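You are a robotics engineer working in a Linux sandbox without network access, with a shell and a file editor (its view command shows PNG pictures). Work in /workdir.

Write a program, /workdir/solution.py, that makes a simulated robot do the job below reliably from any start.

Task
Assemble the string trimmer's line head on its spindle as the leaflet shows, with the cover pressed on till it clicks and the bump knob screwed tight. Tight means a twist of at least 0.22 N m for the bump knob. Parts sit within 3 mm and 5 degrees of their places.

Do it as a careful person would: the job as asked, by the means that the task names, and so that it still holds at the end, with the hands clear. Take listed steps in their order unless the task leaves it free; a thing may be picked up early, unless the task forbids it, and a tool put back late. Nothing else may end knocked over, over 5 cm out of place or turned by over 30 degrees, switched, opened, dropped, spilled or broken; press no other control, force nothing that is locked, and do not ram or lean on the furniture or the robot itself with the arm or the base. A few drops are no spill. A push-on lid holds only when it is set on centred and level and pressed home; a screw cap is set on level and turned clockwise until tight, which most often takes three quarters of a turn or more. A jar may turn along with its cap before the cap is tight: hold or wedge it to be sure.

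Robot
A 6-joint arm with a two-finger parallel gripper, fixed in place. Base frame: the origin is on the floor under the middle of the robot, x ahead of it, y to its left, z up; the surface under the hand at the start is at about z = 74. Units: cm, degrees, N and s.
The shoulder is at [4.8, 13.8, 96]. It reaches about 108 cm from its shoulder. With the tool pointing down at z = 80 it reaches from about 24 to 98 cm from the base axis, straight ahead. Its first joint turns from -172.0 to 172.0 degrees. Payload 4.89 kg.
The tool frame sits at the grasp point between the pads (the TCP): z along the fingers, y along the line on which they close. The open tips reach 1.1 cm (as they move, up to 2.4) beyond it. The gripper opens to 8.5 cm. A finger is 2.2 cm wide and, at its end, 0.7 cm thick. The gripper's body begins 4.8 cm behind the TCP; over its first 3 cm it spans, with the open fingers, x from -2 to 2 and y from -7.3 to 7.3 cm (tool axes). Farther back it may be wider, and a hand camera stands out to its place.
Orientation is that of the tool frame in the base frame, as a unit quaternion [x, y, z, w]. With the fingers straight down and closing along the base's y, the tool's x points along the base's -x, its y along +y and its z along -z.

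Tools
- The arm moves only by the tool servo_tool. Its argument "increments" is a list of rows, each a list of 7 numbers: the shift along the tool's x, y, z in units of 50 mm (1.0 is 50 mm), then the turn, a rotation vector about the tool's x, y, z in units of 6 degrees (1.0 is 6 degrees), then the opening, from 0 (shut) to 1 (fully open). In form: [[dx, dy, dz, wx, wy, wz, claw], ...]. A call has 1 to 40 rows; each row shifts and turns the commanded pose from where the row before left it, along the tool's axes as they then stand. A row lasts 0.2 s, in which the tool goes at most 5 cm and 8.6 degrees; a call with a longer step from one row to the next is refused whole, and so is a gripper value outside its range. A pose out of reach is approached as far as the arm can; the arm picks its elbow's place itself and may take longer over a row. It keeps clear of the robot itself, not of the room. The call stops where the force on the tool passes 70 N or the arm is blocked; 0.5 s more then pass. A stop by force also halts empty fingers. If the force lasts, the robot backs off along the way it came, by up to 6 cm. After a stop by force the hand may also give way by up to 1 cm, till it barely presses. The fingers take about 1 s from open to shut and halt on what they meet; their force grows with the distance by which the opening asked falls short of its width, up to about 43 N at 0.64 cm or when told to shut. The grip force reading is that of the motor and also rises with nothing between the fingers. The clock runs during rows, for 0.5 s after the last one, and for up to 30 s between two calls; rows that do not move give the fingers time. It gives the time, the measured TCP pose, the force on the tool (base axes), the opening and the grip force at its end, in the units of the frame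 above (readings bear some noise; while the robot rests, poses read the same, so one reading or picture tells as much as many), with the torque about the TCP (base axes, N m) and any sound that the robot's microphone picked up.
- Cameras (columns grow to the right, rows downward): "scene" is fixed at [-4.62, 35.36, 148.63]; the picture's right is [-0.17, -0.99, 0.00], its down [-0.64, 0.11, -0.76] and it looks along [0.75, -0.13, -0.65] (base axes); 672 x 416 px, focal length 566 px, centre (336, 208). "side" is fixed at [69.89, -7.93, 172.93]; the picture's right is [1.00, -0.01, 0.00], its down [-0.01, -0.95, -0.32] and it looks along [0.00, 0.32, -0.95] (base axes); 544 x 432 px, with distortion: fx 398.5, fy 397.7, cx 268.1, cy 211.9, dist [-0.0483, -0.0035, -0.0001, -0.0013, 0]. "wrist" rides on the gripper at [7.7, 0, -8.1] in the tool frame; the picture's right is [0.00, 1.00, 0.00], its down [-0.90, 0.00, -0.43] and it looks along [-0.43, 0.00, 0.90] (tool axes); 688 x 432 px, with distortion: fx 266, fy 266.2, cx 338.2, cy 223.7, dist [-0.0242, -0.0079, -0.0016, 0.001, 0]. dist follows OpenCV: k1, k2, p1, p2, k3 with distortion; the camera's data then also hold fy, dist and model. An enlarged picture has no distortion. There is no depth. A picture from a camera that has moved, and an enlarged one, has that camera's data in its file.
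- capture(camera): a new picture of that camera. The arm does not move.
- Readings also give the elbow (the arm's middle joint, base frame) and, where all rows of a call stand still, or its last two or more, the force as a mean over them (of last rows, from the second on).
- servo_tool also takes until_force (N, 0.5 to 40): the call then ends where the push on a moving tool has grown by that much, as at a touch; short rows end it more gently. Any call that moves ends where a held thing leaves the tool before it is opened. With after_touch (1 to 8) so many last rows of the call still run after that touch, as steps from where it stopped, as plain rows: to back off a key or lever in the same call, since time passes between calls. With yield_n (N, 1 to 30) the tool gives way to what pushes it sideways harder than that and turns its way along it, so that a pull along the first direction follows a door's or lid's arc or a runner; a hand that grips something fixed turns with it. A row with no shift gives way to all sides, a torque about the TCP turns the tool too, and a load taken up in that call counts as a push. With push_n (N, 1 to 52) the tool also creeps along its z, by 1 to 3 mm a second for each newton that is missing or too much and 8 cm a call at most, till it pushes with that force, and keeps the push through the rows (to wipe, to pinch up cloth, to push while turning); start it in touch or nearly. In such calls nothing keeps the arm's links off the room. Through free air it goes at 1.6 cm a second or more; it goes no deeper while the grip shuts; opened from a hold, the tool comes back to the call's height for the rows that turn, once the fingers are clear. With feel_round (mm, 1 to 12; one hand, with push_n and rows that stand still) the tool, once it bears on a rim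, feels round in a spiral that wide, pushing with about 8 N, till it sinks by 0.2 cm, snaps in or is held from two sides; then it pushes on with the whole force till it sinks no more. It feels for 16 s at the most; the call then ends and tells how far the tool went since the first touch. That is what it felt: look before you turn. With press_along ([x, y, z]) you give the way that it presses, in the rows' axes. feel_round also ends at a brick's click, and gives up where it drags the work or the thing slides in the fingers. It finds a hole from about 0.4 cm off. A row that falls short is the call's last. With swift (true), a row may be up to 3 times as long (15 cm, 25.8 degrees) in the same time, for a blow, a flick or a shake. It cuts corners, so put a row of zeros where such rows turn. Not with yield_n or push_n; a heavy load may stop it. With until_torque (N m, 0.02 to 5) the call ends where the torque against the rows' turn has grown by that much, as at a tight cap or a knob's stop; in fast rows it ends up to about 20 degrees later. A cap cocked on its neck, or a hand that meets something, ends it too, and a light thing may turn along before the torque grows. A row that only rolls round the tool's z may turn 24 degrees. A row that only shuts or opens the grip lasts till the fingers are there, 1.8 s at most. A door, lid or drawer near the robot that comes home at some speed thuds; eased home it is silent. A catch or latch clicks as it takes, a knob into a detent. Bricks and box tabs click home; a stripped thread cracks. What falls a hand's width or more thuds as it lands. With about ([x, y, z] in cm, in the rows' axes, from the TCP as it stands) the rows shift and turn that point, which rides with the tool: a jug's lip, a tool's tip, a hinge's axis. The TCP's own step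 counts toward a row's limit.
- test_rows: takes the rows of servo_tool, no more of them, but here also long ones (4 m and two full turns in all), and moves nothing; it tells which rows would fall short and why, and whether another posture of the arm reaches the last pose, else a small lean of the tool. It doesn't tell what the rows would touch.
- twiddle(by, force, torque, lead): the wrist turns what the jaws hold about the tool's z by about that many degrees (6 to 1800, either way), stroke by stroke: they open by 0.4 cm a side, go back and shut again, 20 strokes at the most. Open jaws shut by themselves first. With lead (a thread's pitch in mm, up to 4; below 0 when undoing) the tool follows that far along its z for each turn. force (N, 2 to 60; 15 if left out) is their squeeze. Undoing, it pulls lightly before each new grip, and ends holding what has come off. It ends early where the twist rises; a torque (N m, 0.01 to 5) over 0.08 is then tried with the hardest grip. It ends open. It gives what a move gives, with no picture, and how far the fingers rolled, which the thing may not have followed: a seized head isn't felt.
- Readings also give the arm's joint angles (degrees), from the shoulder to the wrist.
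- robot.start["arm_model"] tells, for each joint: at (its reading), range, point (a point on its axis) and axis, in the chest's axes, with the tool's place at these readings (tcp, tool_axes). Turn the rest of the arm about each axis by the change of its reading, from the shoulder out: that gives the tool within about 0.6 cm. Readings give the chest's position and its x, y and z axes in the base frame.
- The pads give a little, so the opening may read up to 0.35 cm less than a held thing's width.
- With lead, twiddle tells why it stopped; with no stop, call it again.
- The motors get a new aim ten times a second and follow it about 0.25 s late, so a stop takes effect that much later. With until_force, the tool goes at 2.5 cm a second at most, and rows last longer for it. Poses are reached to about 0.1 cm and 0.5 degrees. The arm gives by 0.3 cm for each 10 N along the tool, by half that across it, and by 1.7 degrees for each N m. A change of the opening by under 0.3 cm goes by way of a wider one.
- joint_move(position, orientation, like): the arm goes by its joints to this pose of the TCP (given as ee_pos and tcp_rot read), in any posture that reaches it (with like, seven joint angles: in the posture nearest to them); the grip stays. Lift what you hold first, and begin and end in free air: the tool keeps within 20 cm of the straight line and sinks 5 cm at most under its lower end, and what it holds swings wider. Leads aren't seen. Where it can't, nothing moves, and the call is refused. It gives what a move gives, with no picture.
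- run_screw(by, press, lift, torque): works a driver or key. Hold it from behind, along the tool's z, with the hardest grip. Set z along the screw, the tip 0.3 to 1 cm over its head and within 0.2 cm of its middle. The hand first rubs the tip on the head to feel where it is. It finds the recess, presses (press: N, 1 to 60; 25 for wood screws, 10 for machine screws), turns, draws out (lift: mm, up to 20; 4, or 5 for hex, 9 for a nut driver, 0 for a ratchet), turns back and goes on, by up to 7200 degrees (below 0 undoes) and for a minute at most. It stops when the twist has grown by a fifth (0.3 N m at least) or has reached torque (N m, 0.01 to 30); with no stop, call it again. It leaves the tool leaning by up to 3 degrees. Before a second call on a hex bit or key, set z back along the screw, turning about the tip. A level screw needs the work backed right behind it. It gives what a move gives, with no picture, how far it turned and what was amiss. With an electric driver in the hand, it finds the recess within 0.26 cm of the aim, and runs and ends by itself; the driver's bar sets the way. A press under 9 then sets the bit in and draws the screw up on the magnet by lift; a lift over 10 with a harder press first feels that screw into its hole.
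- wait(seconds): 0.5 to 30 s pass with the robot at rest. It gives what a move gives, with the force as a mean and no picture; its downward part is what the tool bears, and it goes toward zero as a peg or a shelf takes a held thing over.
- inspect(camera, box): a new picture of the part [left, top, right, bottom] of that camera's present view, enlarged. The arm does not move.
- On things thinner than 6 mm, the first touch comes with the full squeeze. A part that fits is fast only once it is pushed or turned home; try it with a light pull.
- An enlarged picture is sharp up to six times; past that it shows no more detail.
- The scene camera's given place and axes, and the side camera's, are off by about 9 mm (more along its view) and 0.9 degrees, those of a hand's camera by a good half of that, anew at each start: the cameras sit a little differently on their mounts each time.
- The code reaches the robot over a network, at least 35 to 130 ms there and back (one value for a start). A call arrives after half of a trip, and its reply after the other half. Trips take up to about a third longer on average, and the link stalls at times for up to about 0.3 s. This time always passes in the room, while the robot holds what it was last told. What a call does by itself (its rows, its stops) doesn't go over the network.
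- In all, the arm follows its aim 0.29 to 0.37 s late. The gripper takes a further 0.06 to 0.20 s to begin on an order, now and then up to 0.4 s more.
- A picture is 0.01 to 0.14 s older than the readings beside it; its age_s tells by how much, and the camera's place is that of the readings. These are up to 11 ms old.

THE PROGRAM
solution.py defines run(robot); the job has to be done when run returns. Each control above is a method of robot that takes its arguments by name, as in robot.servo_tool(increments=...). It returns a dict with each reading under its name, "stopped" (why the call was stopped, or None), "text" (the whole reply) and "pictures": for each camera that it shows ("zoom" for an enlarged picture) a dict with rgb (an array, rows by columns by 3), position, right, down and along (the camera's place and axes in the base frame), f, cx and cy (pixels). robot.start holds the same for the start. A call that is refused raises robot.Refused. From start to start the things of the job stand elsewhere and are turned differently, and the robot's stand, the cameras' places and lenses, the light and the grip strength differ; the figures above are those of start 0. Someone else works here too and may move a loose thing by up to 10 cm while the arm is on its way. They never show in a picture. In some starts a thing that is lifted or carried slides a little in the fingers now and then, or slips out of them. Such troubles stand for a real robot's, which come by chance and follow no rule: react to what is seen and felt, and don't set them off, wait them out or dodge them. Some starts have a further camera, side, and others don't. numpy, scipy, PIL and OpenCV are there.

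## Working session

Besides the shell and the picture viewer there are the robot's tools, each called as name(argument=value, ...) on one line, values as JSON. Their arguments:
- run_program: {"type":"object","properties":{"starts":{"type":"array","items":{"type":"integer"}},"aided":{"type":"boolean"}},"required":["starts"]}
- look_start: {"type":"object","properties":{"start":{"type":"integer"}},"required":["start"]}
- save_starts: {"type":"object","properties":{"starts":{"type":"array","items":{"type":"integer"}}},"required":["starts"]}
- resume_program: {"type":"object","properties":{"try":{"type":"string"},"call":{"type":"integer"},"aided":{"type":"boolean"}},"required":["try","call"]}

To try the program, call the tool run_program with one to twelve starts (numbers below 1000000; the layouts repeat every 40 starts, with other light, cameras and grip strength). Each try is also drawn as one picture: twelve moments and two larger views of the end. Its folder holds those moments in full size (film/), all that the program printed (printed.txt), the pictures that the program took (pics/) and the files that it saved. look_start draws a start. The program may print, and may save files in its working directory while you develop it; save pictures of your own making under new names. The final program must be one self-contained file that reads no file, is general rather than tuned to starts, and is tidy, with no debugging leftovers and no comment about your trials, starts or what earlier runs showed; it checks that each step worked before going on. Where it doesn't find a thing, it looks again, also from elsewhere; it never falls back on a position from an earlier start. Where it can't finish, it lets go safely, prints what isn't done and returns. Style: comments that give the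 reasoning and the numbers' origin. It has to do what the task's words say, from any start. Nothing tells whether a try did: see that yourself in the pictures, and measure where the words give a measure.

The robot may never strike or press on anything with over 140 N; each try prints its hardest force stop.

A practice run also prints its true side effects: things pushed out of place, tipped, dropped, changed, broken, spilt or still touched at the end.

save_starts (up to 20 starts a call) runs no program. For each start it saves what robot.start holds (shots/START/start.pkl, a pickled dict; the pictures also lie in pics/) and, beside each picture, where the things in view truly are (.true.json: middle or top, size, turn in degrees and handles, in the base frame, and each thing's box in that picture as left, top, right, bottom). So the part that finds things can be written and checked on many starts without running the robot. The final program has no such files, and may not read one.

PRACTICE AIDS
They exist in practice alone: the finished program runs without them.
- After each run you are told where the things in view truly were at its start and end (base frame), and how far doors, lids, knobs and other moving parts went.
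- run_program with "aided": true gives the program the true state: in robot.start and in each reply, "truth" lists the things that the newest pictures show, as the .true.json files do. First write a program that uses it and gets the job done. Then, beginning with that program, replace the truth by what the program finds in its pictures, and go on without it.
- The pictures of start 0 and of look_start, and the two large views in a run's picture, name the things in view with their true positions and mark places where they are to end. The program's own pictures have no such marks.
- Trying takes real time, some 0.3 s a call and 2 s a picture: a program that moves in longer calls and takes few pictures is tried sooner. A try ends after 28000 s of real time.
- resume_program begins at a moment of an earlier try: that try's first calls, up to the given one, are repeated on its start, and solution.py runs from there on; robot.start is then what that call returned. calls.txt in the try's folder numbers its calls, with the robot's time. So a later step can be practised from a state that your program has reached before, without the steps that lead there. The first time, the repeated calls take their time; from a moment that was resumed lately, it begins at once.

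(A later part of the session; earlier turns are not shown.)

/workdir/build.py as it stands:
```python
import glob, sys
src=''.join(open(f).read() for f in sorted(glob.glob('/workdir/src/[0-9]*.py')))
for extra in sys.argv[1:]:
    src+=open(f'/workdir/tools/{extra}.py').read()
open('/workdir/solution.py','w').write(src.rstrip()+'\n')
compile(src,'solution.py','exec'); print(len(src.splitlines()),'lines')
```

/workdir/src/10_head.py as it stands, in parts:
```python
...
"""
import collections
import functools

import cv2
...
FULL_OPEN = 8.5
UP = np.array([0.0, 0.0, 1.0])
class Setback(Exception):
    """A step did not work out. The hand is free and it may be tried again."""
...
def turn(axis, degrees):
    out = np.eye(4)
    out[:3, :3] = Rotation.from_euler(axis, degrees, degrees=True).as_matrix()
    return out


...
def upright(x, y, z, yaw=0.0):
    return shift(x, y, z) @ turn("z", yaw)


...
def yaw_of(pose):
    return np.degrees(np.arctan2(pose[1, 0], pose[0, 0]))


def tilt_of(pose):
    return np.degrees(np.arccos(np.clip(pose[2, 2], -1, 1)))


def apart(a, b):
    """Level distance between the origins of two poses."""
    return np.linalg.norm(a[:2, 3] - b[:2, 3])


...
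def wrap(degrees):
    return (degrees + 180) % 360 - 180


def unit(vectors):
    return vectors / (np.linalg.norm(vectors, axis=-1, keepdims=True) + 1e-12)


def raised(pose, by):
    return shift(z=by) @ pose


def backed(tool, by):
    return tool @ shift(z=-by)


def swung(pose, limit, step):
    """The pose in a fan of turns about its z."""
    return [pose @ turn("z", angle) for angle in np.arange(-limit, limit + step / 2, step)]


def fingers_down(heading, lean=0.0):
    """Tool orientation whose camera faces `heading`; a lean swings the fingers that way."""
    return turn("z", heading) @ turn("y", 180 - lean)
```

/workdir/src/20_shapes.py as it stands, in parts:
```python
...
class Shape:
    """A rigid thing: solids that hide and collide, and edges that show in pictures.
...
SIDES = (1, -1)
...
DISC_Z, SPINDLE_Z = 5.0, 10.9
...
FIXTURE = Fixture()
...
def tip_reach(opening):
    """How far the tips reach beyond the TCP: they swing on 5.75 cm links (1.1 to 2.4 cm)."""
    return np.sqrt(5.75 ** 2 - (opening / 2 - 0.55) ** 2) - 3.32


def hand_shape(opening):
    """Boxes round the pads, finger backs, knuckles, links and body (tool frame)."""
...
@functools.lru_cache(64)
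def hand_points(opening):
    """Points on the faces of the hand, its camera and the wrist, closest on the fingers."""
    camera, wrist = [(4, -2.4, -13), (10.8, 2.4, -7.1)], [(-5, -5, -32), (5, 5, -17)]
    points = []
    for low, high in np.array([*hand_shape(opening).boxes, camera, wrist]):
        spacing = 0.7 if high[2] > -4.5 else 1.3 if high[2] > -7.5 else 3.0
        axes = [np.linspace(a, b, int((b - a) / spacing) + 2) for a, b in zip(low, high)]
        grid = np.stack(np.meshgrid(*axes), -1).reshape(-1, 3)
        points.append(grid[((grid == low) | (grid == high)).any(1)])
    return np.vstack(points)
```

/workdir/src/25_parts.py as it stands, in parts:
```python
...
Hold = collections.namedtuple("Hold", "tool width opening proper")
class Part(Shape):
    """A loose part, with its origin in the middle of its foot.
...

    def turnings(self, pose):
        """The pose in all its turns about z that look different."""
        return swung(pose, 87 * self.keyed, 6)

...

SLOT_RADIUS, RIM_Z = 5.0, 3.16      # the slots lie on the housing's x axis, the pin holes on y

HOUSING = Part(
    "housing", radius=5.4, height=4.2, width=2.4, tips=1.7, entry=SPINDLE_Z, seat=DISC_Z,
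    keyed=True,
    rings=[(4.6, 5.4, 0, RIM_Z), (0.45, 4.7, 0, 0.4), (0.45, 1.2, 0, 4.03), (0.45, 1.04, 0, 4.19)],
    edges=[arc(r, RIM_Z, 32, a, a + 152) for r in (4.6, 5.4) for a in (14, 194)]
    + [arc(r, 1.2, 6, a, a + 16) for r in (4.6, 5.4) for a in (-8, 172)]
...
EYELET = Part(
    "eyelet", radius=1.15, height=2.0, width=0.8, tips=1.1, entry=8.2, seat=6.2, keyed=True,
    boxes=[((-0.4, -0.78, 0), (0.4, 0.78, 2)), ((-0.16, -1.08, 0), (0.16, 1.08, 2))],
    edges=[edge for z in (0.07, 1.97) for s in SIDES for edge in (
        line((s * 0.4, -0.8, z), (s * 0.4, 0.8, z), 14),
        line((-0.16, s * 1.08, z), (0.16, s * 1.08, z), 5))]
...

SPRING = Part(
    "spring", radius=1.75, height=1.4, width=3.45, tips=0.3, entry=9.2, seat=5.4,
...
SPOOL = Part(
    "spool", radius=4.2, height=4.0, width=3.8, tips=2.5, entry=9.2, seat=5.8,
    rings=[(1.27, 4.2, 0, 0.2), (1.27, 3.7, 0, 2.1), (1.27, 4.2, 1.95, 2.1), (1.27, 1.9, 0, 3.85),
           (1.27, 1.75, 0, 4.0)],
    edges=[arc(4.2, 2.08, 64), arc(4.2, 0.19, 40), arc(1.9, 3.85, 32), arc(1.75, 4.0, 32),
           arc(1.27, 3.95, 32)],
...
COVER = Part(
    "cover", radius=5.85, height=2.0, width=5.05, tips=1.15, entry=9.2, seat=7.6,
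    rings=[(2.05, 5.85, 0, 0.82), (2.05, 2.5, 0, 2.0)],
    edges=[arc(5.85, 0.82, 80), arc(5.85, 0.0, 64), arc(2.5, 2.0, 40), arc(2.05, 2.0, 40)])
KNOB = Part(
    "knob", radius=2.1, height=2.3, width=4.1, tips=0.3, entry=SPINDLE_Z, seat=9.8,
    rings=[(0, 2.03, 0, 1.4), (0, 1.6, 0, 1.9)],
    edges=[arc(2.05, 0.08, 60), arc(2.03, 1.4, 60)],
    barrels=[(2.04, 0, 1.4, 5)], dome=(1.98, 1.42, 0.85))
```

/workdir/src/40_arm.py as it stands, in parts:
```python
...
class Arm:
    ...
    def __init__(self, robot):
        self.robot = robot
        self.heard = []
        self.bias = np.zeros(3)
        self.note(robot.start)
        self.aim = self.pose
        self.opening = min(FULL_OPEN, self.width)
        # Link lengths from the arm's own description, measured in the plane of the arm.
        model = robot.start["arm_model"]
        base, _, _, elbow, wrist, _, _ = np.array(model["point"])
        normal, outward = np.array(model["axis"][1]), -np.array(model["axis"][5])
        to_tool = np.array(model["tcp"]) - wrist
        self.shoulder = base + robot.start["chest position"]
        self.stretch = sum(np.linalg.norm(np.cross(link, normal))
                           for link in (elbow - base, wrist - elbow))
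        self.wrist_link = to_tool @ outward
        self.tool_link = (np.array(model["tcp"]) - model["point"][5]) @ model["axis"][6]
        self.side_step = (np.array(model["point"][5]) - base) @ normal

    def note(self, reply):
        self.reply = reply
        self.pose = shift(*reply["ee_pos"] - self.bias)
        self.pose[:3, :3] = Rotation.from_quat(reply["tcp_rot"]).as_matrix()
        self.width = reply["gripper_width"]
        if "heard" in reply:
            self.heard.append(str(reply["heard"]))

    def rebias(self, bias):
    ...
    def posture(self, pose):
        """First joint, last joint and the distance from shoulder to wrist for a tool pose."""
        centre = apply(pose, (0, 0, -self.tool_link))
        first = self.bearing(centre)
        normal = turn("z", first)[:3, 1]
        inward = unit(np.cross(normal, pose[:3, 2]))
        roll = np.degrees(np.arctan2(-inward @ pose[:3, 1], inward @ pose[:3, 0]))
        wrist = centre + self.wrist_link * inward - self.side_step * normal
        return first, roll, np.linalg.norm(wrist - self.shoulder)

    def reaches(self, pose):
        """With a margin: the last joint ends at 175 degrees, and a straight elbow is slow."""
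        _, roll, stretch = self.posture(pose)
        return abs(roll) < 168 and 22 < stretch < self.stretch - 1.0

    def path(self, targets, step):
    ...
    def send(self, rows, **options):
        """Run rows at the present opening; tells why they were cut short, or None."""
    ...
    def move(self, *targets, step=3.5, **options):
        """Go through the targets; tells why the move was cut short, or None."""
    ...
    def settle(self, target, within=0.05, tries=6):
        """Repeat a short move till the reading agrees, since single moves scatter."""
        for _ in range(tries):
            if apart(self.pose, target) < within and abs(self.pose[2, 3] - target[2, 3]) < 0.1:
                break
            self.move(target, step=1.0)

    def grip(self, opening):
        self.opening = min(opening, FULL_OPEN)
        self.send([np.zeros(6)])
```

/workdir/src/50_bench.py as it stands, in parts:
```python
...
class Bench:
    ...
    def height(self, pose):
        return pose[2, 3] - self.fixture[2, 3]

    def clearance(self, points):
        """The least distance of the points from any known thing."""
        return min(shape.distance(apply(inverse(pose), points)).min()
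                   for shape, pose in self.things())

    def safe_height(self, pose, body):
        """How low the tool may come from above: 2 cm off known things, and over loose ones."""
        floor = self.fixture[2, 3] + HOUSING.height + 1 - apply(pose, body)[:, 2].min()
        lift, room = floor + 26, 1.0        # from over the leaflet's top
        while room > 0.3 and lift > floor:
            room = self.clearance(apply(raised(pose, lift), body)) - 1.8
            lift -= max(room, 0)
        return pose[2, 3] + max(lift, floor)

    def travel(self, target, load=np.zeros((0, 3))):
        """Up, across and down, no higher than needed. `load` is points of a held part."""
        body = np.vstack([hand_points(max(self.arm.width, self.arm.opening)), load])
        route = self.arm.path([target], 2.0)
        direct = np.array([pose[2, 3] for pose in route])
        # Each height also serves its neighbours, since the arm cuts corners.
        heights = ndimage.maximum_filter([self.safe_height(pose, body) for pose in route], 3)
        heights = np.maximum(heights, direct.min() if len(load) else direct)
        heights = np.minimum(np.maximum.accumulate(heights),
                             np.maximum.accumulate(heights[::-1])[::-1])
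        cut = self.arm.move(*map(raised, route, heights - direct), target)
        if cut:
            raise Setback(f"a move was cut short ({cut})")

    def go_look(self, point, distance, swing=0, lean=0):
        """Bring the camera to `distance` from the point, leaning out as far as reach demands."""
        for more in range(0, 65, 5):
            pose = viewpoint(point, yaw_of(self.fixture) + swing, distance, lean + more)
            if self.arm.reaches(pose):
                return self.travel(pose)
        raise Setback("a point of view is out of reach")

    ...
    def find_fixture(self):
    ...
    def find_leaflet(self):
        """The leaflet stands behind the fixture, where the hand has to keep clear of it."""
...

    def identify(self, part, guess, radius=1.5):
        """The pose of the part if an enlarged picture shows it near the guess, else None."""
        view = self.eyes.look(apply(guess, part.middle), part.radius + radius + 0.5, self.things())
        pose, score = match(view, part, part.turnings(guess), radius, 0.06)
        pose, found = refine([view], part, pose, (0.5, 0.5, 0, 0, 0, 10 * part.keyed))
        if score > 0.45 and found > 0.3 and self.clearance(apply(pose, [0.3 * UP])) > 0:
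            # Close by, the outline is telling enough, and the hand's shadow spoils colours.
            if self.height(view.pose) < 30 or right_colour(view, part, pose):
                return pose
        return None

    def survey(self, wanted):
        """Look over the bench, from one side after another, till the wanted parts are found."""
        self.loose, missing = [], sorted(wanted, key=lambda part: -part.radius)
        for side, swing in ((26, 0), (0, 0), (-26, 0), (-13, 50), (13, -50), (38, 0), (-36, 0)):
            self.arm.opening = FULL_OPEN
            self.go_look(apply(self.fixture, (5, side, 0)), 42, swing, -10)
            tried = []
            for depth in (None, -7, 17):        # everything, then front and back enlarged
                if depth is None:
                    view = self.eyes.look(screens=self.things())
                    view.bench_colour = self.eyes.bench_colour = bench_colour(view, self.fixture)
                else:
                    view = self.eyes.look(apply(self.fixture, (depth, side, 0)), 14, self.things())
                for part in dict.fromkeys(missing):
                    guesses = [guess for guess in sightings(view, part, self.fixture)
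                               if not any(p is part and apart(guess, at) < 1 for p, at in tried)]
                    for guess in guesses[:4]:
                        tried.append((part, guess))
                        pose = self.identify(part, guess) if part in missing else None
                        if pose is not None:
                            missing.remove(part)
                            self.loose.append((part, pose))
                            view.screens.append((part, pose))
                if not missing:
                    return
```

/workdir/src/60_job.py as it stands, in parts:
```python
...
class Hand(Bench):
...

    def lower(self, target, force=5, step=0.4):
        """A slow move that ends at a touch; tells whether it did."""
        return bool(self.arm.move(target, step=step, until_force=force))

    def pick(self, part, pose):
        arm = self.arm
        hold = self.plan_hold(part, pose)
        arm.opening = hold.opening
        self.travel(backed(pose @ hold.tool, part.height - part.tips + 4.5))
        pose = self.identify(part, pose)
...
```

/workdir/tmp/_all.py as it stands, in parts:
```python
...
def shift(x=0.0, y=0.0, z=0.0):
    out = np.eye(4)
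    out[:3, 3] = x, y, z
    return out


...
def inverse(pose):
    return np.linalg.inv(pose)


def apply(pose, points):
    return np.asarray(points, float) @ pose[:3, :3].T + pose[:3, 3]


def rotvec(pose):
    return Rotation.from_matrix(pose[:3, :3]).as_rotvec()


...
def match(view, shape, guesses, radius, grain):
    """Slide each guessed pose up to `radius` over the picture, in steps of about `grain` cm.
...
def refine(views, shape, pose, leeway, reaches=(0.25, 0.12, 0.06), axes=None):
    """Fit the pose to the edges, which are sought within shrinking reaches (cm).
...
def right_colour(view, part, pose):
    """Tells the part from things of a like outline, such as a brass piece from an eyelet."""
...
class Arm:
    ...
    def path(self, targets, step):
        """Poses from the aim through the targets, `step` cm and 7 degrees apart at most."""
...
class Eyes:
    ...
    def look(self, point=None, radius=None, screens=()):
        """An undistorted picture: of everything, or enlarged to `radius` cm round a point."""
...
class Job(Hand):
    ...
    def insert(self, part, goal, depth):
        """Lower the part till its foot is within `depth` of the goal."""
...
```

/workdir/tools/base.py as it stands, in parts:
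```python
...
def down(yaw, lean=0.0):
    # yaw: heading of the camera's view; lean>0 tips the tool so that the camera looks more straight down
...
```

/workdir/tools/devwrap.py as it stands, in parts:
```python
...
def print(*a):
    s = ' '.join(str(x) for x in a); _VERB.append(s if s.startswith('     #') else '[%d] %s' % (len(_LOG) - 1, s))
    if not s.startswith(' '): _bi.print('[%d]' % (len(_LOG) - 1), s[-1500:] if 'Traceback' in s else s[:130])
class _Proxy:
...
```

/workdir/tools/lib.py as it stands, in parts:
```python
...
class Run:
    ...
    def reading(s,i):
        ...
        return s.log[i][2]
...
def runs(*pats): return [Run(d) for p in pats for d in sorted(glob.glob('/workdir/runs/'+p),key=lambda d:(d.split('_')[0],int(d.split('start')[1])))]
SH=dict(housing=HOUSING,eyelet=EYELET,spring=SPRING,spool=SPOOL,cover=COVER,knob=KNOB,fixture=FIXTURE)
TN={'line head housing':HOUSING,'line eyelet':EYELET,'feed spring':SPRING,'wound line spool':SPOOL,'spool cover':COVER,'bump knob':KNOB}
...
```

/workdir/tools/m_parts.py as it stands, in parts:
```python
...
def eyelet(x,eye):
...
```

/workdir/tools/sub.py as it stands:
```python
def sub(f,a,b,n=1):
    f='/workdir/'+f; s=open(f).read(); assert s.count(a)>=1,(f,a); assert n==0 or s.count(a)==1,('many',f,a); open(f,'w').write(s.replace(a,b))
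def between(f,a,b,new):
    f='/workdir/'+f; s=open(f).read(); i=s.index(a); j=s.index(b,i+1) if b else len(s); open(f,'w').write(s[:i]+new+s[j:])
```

```bash
cd /workdir && cat > tools/t_slip.py <<'E'
import sys; sys.path.insert(0,'/workdir/tools')
from lib import *
for r in runs(*sys.argv[1:]):
    for i,(n,k,rep) in enumerate(r.log):
        if 'left the tool' in str(rep.get('stopped')):
            p=r.reading(i-1); pose=shift(*p['ee_pos']); pose[:3,:3]=Rotation.from_quat(p['tcp_rot']).as_matrix(); p0=pose.copy()
            name=[e for e in r.ev if e['kind']=='fit' and e['call']<=i][-1]['shape']
            F=lambda q:apply(inverse(r.fix),q).round(1)
            print(r.name,i,name,rep['stopped'][:18],'of',len(k['increments']),'from',F(p['ee_pos']),'to',F(rep['ee_pos']),'dt %.1f'%(rep['time']-p['time']),'w',rep['gripper_width'],rep.get('heard'))
            for j in range(i+1,min(i+30,len(r.log))):
                T=[t for t in r.log[j][2].get('truth',[]) if TN.get(t['name']) is SH[name]]
                if len(T)>(name=='eyelet'): print('     ',j,[(F(t['centre']),t['tilt']) for t in T]); break
E
python tools/t_slip.py '015*' '016*' '017*'
```

```text
015_start3 173 eyelet stopped in row 7:  of 7 from [-12.1  -3.2   3.5] to [-12.1  -2.9   8.6] dt 2.2 w 0.0 None
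      174 [(array([-12.1,  -3.2,   1. ]), 0), (array([ 0. , -5.1,  7.2]), 0)]
016_start3 62 housing stopped in row 9:  of 14 from [ 0.5 12.7  4.1] to [ 0.2  7.7 16.2] dt 2.5 w 0.0 None
      63 [(array([ 0.8, 12.2,  2.5]), 4)]
017_start9 150 cover stopped in row 8:  of 16 from [ -7.1 -15.8   3.2] to [ -5.2 -11.5  13.1] dt 2.3 w 0.0 None
      151 [(array([ -6.6, -15.4,   1. ]), 0)]
```

```bash
cd /workdir && python - <<'E'
import sys; sys.path.insert(0,'/workdir/tools')
from sub import *
between('src/10_head.py','def swung(','def fingers_down','''def swung(pose, limit, step):
    """The pose in a fan of turns about the vertical."""
    return [upright(*pose[:3, 3], angle) @ shift(*-pose[:3, 3]) @ pose
            for angle in np.arange(-limit, limit + step / 2, step)]


''')
between('src/20_shapes.py','def hand_points',None,'''def hand_points(opening):
    """Points on the faces of the hand and its camera, closest together on the fingers."""
    points = []
    for low, high in np.array([*hand_shape(opening).boxes, [(4, -2.4, -13), (10.8, 2.4, -7.1)]]):
        spacing = 0.7 if high[2] > -4.5 else 1.3
        axes = [np.linspace(a, b, int((b - a) / spacing) + 2) for a, b in zip(low, high)]
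        grid = np.stack(np.meshgrid(*axes), -1).reshape(-1, 3)
        points.append(grid[((grid == low) | (grid == high)).any(1)])
    return np.vstack(points)
''')
between('src/25_parts.py','    def turnings','SLOT_RADIUS, RIM_Z','''    def tipped(self, axis, degrees):
        """A turn about the part's middle."""
        return shift(*self.middle) @ turn(axis, degrees) @ shift(*-self.middle)

    def rests(self, place):
        """The ways of resting at a place that look different. An eyelet may lie on its face."""
        poses = swung(place, 87 * self.keyed, 6)
        if self is EYELET:
            lying = shift(z=(self.width - self.height) / 2) @ self.tipped("y", 90)
            poses += [pose @ lying for pose in poses]
        return poses

    def hold(self, angle, lean, width, tips=None):
        """A leaning finger dips one corner, so by default it is set that much higher."""
        tips = tips or (0, 0, self.tips + 1.1 * abs(np.sin(np.radians(lean))))
        tool = backed(turn("z", angle) @ shift(*tips) @ fingers_down(0, lean), tip_reach(width))
        return Hold(tool, width, width + 2, lean == 0 and (angle % 180 == 90 or not self.keyed))

    def holds(self, pose):
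        """All ways to take the part. An eyelet may also be taken across its tongues."""
        if self is not EYELET:
            sides = [(angle, self.width) for angle in range(0, 360, 15)]
        elif tilt_of(pose) < 45:
            sides = [(0, TONGUES), (90, self.width), (180, TONGUES), (270, self.width)]
        else:
            # Taken aslant by either end, a lying eyelet can be turned upright, with the
            # fingers' corners just off the bench both before and after.
            holds = [self.hold(angle, 53, TONGUES, (-0.38, 0, 1.05)) for angle in (0, 180)]
            return holds + [h._replace(tool=self.tipped("x", 180) @ h.tool) for h in holds]
        return [self.hold(angle, lean, width)
                for lean in (0, 9, -9, 17, -17, 24, -24, 30) for angle, width in sides]


''')
sub('src/25_parts.py','the pin holes on y\n','the pin holes on y\nTONGUES = 2.2                       # an eyelet\'s width across its tongues\n')

f='src/40_arm.py'
sub(f,'''        """First joint, last joint and the distance from shoulder to wrist for a tool pose."""''','''        """For a tool pose: the first joint's angle, the last one's and the wrist's three joints."""''')
sub(f,'''        wrist = centre + self.wrist_link * inward - self.side_step * normal
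        return first, roll, np.linalg.norm(wrist - self.shoulder)
''','''        return first, roll, np.cumsum([centre, self.wrist_link * inward, -self.side_step * normal], 0)
''')
sub(f,'''        _, roll, stretch = self.posture(pose)
        return abs(roll) < 168 and 22 < stretch < self.stretch - 1.0
''','''        _, roll, wrist = self.posture(pose)
        return abs(roll) < 168 and 22 < np.linalg.norm(wrist[2] - self.shoulder) < self.stretch - 1

    def body(self, pose, opening):
        """Points on the hand and on the wrist's joints, which are taken as 13 cm balls."""
        ball = 6.5 * unit(np.mgrid[-1:1:4j, -1:1:4j, -1:1:4j].reshape(3, -1).T)
        return np.vstack([apply(pose, hand_points(round(opening, 1))),
                          *(joint + ball for joint in self.posture(pose)[2])])
''')
sub(f,'''    def grip(self''','''    def lower(self, target, force=5, step=0.4):
        """A slow move that ends at a touch; tells whether it was cut short."""
        return bool(self.move(target, step=step, until_force=force))

    def press(self, force, rows=(np.zeros(6),) * 6, **options):
        self.send(rows, push_n=force, **options)
        self.aim = self.pose

    def grip(self''')

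f='src/50_bench.py'
between(f,'    def safe_height','        direct =','''    def headroom(self, points):
        """The least lift that keeps the points about 2 cm off known things, and over loose ones."""
        floor = self.fixture[2, 3] + HOUSING.height + 1 - points[:, 2].min()
        lift, room = floor + 26, 1.0        # come down from over the leaflet's top
        while room > 0.3 and lift > floor:
            room = self.clearance(points + lift * UP) - 1.8
            lift -= max(room, 0)
        return max(lift, floor)

    def travel(self, target, load=np.zeros((0, 3))):
        """Up, across and down, no higher than needed. `load` is points of a held part."""
        route = self.arm.path([target], 2.0)
        opening = max(self.arm.width, self.arm.opening)
        lifts = [self.headroom(np.vstack([self.arm.body(pose, opening), apply(pose, load)]))
                 for pose in route]
''')
sub(f,'ndimage.maximum_filter([self.safe_height(pose, body) for pose in route], 3)','ndimage.maximum_filter(direct + lifts, 3)')
between(f,'    def identify','    def survey','''    def identify(self, part, guesses, radius=1.5):
        """The pose of the part if an enlarged picture shows it near a guess, else None."""
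        view = self.eyes.look(apply(guesses[0], part.middle), part.radius + radius + 0.5,
                              self.things())
        pose, score = match(view, part, guesses, radius, 0.06)
        pose, found = refine([view], part, pose, (0.5, 0.5, 0, 0, 0, 10 * part.keyed))
        if score > 0.45 and found > 0.3 and self.clearance(apply(pose, [0.3 * UP])) > -0.1:
            # Close by, the outline is telling enough, and the hand's shadow spoils colours.
            if self.height(view.pose) < 30 or right_colour(view, part, pose):
                return pose
        return None

''')
sub(f,'self.identify(part, guess) if part','self.identify(part, part.rests(guess)) if part')
E
cat > src/60_hand.py <<'E'


# -------------------------------------------------------------------- hand

class Hand(Bench):
    """Takes parts up, watches how they sit in the fingers and puts them down."""

    def __init__(self, robot):
        super().__init__(robot)
        self.part = self.hold = None
        self.held = None        # the held part's pose in the tool frame

    def plan_hold(self, part, pose):
        """The best hold that is within reach and leaves the hand room on its way in."""
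        best, best_merit = None, -np.inf
        for hold in part.holds(pose):
            tool = pose @ hold.tool
            lean, swing = 180 - tilt_of(tool), wrap(yaw_of(tool) + 180 - yaw_of(self.fixture))
            merit = 1.5 * hold.proper - lean / 30 - abs(swing) / 300
            way = [tool, backed(tool, 2)] + [raised(backed(tool, 5), up) for up in range(0, 12, 2)]
            if merit < best_merit or lean > 60 or not all(map(self.arm.reaches, way[:4])):
                continue
            points = np.vstack([self.arm.body(at, opening)
                                for at in way for opening in (hold.opening, hold.width)])
            room = self.clearance(points)
            merit -= max(0, 1.2 - room) + 4 * max(0, 0.4 - room)
            if room > 0.15 and points[:, 2].min() > self.fixture[2, 3] and merit > best_merit:
                best, best_merit = hold, merit
        if best is None:
            raise Setback(f"the hand cannot get at the {part.name}")
        return best

    def confirm(self, part, pose, within):
        """The part's pose from a new picture; someone may have moved it meanwhile."""
        seen = self.identify(part, swung(pose, 12 * part.keyed, 6), within + 0.3)
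        if seen is None or apart(seen, pose) > within:
            raise Setback(f"the {part.name} is no longer where it was")
        return seen

    def pick(self, part, pose):
        arm = self.arm
        hold = self.plan_hold(part, pose)
        arm.opening = hold.opening
        self.travel(backed(pose @ hold.tool, part.height - part.tips + 4.5))
        pose = self.confirm(part, pose, 1.2)
        grasp = pose @ hold.tool
        for gap, within in ((part.height - part.tips + 0.6, 0.15), (0, 0.08)):
            if arm.lower(backed(grasp, gap)):
                raise Setback(f"the fingers met something beside the {part.name}")
            arm.settle(backed(grasp, gap), within)
            self.confirm(part, pose, 0.4)
        arm.grip(0)
        self.part, self.hold = part, hold
        if abs(arm.width - hold.width) > 0.4:
            self.release()
            raise Setback(f"the fingers missed the {part.name}")
        # The pads have centred the part between them, and squared up an eyelet.
        view = self.eyes.look(apply(pose, part.middle), part.radius + 1, self.things())
        held = inverse(view.tool) @ pose @ shift(*part.middle)
        held[1, 3] = 0
        if part is EYELET:
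            held[:3, :3] = hold.tool[:3, :3].T
        pose, _ = refine([view], part, view.tool @ held @ shift(*-part.middle),
                         (0.2, 0, 0, 0, 0, 2 * (part is HOUSING)),
                         axes=upright(*pose[:3, 3], yaw_of(view.tool)))
        self.held = inverse(view.tool) @ pose
        if tilt_of(self.held) < 90:     # an eyelet's ends are alike: the held one is its top
            self.held = self.held @ part.tipped("x", 180)

    def watch_hold(self):
        """See how the part sits in the fingers now; gives its pose.

        A part mostly slides straight down. One picture shows other shifts less exactly, so
        these count only where they explain it clearly better.
        """
        part = self.part
        if self.arm.width < self.hold.width / 2:
            raise Setback(f"the {part.name} slipped out of the fingers")
        view = self.eyes.look(apply(self.arm.pose @ self.held, part.middle), part.radius + 1.2,
                              [] if part is EYELET else self.things())
        pads = view.tool @ shift(z=tip_reach(self.hold.width) - 0.5)
        spin = 2 * (part is HOUSING)
        pose, found = max((refine([view], part, raised(view.tool @ self.held, -slid),
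                                  (0, 0, 0.4, 0, 0, spin), axes=pads) for slid in (0, 0.4, 0.8)),
                          key=lambda fit: fit[1])
        askew, better = refine([view], part, pose, (0.4, 0, 0.4, 0, 10, 4 * spin),
                               (0.5, 0.25, 0.12, 0.06), pads)
        if better > found + 0.15:
            pose, found = askew, better
        if found > 0.5:
            self.held = inverse(view.tool) @ pose
        return view.tool @ self.held

    def release(self):
        self.arm.grip(self.hold.width + 1.2)
        self.part = None
        self.arm.move(backed(self.arm.aim, 5), step=1.5)

    def tool_for(self, pose):
        """The tool's pose that puts the held part at this pose."""
        return pose @ inverse(self.held)

    def carry(self, pose):
        self.travel(self.tool_for(pose), apply(self.held, self.part.hull))
        self.watch_hold()

    def facing(self, pose):
        """The held part's pose, turned such that the camera stays on the robot's side."""
        angle = wrap(yaw_of(self.fixture) + 180 - yaw_of(self.tool_for(pose)))
        return pose @ turn("z", 180 * round(angle / 180) if self.part.keyed else angle)

    def free_spots(self):
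        """Poses on the bench, nearest first, that leave room to take the held part properly."""
        spots = [self.facing(self.fixture @ upright(x, y, 0, 90))
                 for x in range(-10, 12, 3) for y in range(-33, 34, 3)]
        for spot in sorted(spots, key=lambda spot: apart(spot, self.arm.pose)):
            tool = self.tool_for(spot)
            again = shift(*spot[:3, 3] + 14 * UP) @ fingers_down(yaw_of(self.fixture))
            if (self.arm.reaches(tool) and self.arm.reaches(again)
                    and self.clearance(apply(spot, self.part.hull)) > 5.5
                    and self.clearance(self.arm.body(tool, self.hold.opening)) > 2):
                yield spot

    def set_down(self):
        """Stand the held part on the bench; it is let go only where the bench is felt."""
        part = self.part
        for spot in self.free_spots():
            self.carry(raised(spot, 5))
            touched = (self.arm.lower(self.tool_for(raised(spot, 0.5)), 3)
                       or self.arm.lower(self.tool_for(raised(spot, -0.5)), 3, step=0.1))
            pose = self.arm.pose @ self.held
            if touched and self.height(pose) < 0.6:
                self.release()
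                self.loose.insert(0, (part, upright(*pose[:2, 3], spot[2, 3], yaw_of(pose))))
                return
        raise Setback(f"there is no room on the bench for the {part.name}")
E
rm src/60_job.py; cat > src/70_job.py <<'E'


# --------------------------------------------------------------------- job

class Job(Hand):
    def __init__(self, robot):
        super().__init__(robot)
        self.todo = [HOUSING, EYELET, EYELET, SPRING, SPOOL, COVER, KNOB]

    def fetch(self, part):
        """Take the part up properly, if need be by way of a better place on the bench."""
        for _ in range(3):
            if part not in dict(self.loose):
                self.survey(self.todo)
            if part not in dict(self.loose):
                raise Setback(f"the {part.name} was not found")
            self.pick(*self.loose.pop([kind for kind, _ in self.loose].index(part)))
            if self.hold.proper:
                return
            self.set_down()
        raise Setback(f"the {part.name} cannot be held properly")

    def goal(self, part):
        if part is EYELET:
            side = SIDES[len(self.mounted) - 1]
            return self.mounted[0][1] @ shift(side * SLOT_RADIUS, 0, EYELET.seat - DISC_Z)
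        return self.fixture @ upright(0, 0, part.seat, 90)

    def insert(self, part, goal):
        """Lower the part as far as it goes while held; where it catches, feel round for the way.

        An eyelet slides the last stretch by itself, as the fingers would meet the rim. The
        cover may come to rest on its catches, and the knob does on the thread's start.
        """
        short = {EYELET: 1.3, COVER: 0.2, KNOB: 0.88}.get(part, 0.17)
        above = self.tool_for(raised(goal, part.entry - part.seat + 0.35))
        if not self.arm.lower(above):
            self.arm.settle(above)
        for attempt in range(10):
            if attempt % 2:
                self.arm.press(8, feel_round=3)
            else:
                self.arm.lower(self.tool_for(raised(goal, short - 0.4)), step=0.2)
            if self.height(self.watch_hold()) < part.seat + short:
                return
        raise Setback(f"the {part.name} would not go in")

    def latch(self):
        """Press the cover home. If no click is heard, a light pull tells whether it holds."""
        for force in (20, 35):
            self.arm.press(force)
            if "snap" in self.arm.heard or self.arm.lower(raised(self.arm.pose, 1.5), 4, step=0.1):
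                return
        raise Setback("the cover did not click on")

    def screw(self, goal):
        """Turn the knob down its M8 x 1.25 thread, about six turns, to well over 0.22 N m."""
        arm = self.arm
        arm.press(8, [[0, 0, 0, 0, 0, 1.4]] * 14)       # a third of a turn starts the thread
        for _ in range(8):
            arm.note(self.robot.twiddle(by=600, force=30, torque=0.35, lead=1.25))
            arm.aim, arm.opening, self.part = arm.pose, arm.width, None
            if "rose to the torque" in str(arm.reply["stopped"]):
                return
            grip = apply(goal, (0, 0, 0.6 + tip_reach(KNOB.width)))
            arm.settle(shift(*grip) @ fingers_down(yaw_of(arm.pose) + 180), 0.1)
        raise Setback("the knob did not get tight")

    def check_seat(self, part, goal):
        """The part's pose if pictures from two sides show it at its goal, else None."""
        self.arm.opening = FULL_OPEN
        views = []
        for swing in (-45, 45):
            self.go_look(apply(self.fixture, (0, 0, 7.5)), 20, swing, 10)
            views.append(self.eyes.look(apply(goal, part.middle), part.radius + 1,
                                        [] if part is EYELET else self.things()))
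        pose, found = refine(views, EYELET_TOP if part is EYELET else part, goal,
                             (0.1, 0.1, 0.3, 0, 0, 3 * part.keyed))
        if found > 0.55 and np.linalg.norm((pose - goal)[:3, 3]) < 0.3:
            return raised(pose, goal[2, 3] - pose[2, 3])
        return None

    def fit(self, part):
        self.fetch(part)
        goal = self.facing(self.goal(part))
        top = part.entry if part is EYELET else SPINDLE_Z
        self.carry(raised(goal, top - part.seat + 1.5))
        self.arm.heard = ""
        self.insert(part, goal)
        if part is COVER:
            self.latch()
        if part is KNOB:
            self.screw(goal)
        self.release()
        pose = self.check_seat(part, goal)
        if pose is None:
            raise Setback(f"the {part.name} is not seen in its place")
        self.mounted.append((part, pose))

    def recover(self):
        """Free the hand after a setback."""
        if self.part and self.arm.width > self.hold.width / 2:
            self.set_down()
        elif self.height(self.arm.pose) < 16:
            self.arm.move(backed(self.arm.pose, 4), step=1.5)
        self.part = None

    def assemble(self):
        self.find_fixture()
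        self.find_leaflet()
        setbacks = 0
        while self.todo:
            try:
                if setbacks:
                    self.recover()
                self.fit(self.todo[0])
                self.todo.pop(0)
                setbacks = 0
            except (Setback, self.robot.Refused) as why:
                setbacks += 1
                if setbacks == 6:
                    raise
                print(f"Trying again: {why}")


def run(robot):
    job = Job(robot)
    try:
        job.assemble()
        print("The line head is assembled, with the cover latched and the knob tight.")
    except (Setback, robot.Refused) as why:
        print(f"Gave up: {why}. Not done: {', '.join(part.name for part in job.todo)}.")
    with contextlib.suppress(Setback, robot.Refused):
        if job.fixture is not None:
            job.recover()
            job.go_look(job.fixture[:3, 3], 42)     # the hand ends well clear
E
python - <<'E'
import sys; sys.path.insert(0,'/workdir/tools')
from sub import *
sub('src/10_head.py','import collections\n','import collections\nimport contextlib\n')
sub('src/40_arm.py','self.heard = []','self.heard = ""')
sub('src/40_arm.py','''        if "heard" in reply:
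            self.heard.append(str(reply["heard"]))
''','''        self.heard += str(reply.get("heard", ""))
''')
sub('src/25_parts.py','SPRING = Part(','''# All that shows of an eyelet in its slot.
EYELET_TOP = Shape(edges=[edge for edge in EYELET.edges if edge[:, 2].min() > 1.9])

SPRING = Part(''')
E
cat > tools/t_seat.py <<'E'
import sys; sys.path.insert(0,'/workdir/tools')
from lib import *
R={}
for r in runs('016*','017*'):
    things=[(FIXTURE,r.fix)]; seen=set()
    for e in r.ev:
        if e['kind']=='refine' and e['where'][-1]=='fit' and e['calls'][0] not in seen:
            seen.add(e['calls'][0]); part=SH[e['shape']]; goal=raised(e['guess'],-0.05)
            vs=[r.view(c) for c in e['calls']]
            for v in vs: v.screens+=[] if part is EYELET else things
            for dz in (0,-0.4,-0.8):
                g=raised(goal,dz)
                p,f=refine(vs,EYELET_TOP if part is EYELET else part,g,(0.1,0.1,0.3,0,0,3*part.keyed))
                R.setdefault((part.name,dz),[]).append([apart(p,g),p[2,3]-g[2,3],f,f>0.55 and np.linalg.norm((p-g)[:3,3])<0.3])
            things=things+[(part,goal)]
for k,v in R.items():
    v=np.array(v); print(k,'mean',v.mean(0).round(2),'min',v.min(0).round(2)[:3],'max',v.max(0).round(2)[:3])
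E
python tools/t_seat.py
```

```text
('housing', 0) mean [0.05 0.01 0.93 0.94] min [ 0.02 -0.06  0.72] max [0.07 0.49 0.97]
('housing', -0.4) mean [0.05 0.35 0.9  0.  ] min [ 0.01 -0.09  0.33] max [0.07 0.41 0.97]
('housing', -0.8) mean [0.04 0.   0.33 0.  ] min [ 0.01 -0.24  0.29] max [0.07 0.31 0.38]
('eyelet', 0) mean [ 0.08 -0.06  0.87  1.  ] min [ 0.01 -0.13  0.68] max [ 0.18 -0.    1.  ]
('eyelet', -0.4) mean [0.07 0.28 0.8  0.11] min [ 0.01 -0.29  0.4 ] max [0.18 0.37 1.  ]
('eyelet', -0.8) mean [ 0.12 -0.01  0.49  0.14] min [ 0.01 -0.3   0.37] max [0.27 0.32 0.7 ]
('spring', 0) mean [ 0.09 -0.08  0.86  1.  ] min [ 0.04 -0.16  0.77] max [0.15 0.03 0.93]
('spring', -0.4) mean [ 0.06 -0.05  0.75  1.  ] min [ 0.02 -0.22  0.68] max [0.13 0.26 0.89]
('spring', -0.8) mean [0.06 0.04 0.76 1.  ] min [ 0.01 -0.09  0.67] max [0.11 0.13 0.85]
('spool', 0) mean [ 0.06 -0.01  0.89  1.  ] min [ 0.01 -0.05  0.84] max [0.14 0.06 0.94]
('spool', -0.4) mean [0.06 0.36 0.86 0.  ] min [ 0.01 -0.15  0.26] max [0.14 0.46 0.94]
('spool', -0.8) mean [ 0.04 -0.06  0.31  0.  ] min [ 0.01 -0.16  0.26] max [0.06 0.01 0.36]
('cover', 0) mean [ 0.05 -0.03  0.87  1.  ] min [ 0.01 -0.06  0.79] max [0.08 0.01 0.91]
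('cover', -0.4) mean [0.05 0.37 0.85 0.  ] min [0.02 0.34 0.79] max [0.08 0.41 0.9 ]
('cover', -0.8) mean [0.03 0.5  0.36 0.  ] min [ 0.01 -0.13  0.29] max [0.07 0.7  0.53]
('knob', 0) mean [ 0.03 -0.03  0.77  1.  ] min [ 0.01 -0.08  0.72] max [0.04 0.02 0.84]
('knob', -0.4) mean [0.03 0.37 0.75 0.  ] min [0.01 0.32 0.68] max [0.04 0.41 0.83]
('knob', -0.8) mean [0.07 0.21 0.28 0.  ] min [ 0.02 -0.14  0.22] max [0.11 0.32 0.34]
```

```bash
cd /workdir && python - <<'E'
import sys; sys.path.insert(0,'/workdir/tools')
from sub import *
open('src/30_view.py','a').write('''

def best_fit(views, shape, guesses, leeway, **options):
    """Refine each guess; gives the best pose and the share of the outline found for it."""
    return max((refine(views, shape, guess, leeway, **options) for guess in guesses),
               key=lambda fit: fit[1])
''')
sub('src/60_hand.py','''        pose, found = max((refine([view], part, raised(view.tool @ self.held, -slid),
                                  (0, 0, 0.4, 0, 0, spin), axes=pads) for slid in (0, 0.4, 0.8)),
                          key=lambda fit: fit[1])
''','''        guesses = [raised(view.tool @ self.held, -slid) for slid in (0, 0.4, 0.8)]
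        pose, found = best_fit([view], part, guesses, (0, 0, 0.4, 0, 0, spin), axes=pads)
''')
sub('src/70_job.py','''        pose, found = refine(views, EYELET_TOP if part is EYELET else part, goal,
                             (0.1, 0.1, 0.3, 0, 0, 3 * part.keyed))
''','''        pose, found = best_fit(views, EYELET_TOP if part is EYELET else part,
                               [raised(goal, high) for high in (0, 0.5, 1.0)],
                               (0.1, 0.1, 0.3, 0, 0, 3 * part.keyed))
''')
open('tools/devwrap.py','a').write('''_wh = Hand.watch_hold
def _wh2(self):
    h = self.held; n = len(_EV); p = _wh(self); d = (self.held - h)[:3, 3]; a = np.degrees(rotvec(self.held @ inverse(h)))
    print('   watch', self.part.name, 'h%.2f' % self.height(p), d.round(2), a.round(1), [round(float(e['score']), 2) for e in _EV[n:]], 'SLID' if abs(d).max() > 0.1 or abs(a).max() > 1 else ''); return p
Hand.watch_hold = _wh2
_cs = Job.check_seat
def _cs2(self, part, goal):
    n = len(_EV); p = _cs(self, part, goal); e = max((e for e in _EV[n:] if e['kind'] == 'refine'), key=lambda e: e['score'])
    print('   seat', part.name, (e['pose'] - goal)[:3, 3].round(2), round(e['score'], 2), p is not None); return p
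Job.check_seat = _cs2
''')
sub('tools/devwrap.py',"s[-1500:] if 'Traceback'","s[-500:] if 'Traceback'")
E
python build.py devwrap
```

```text
1363 lines
```

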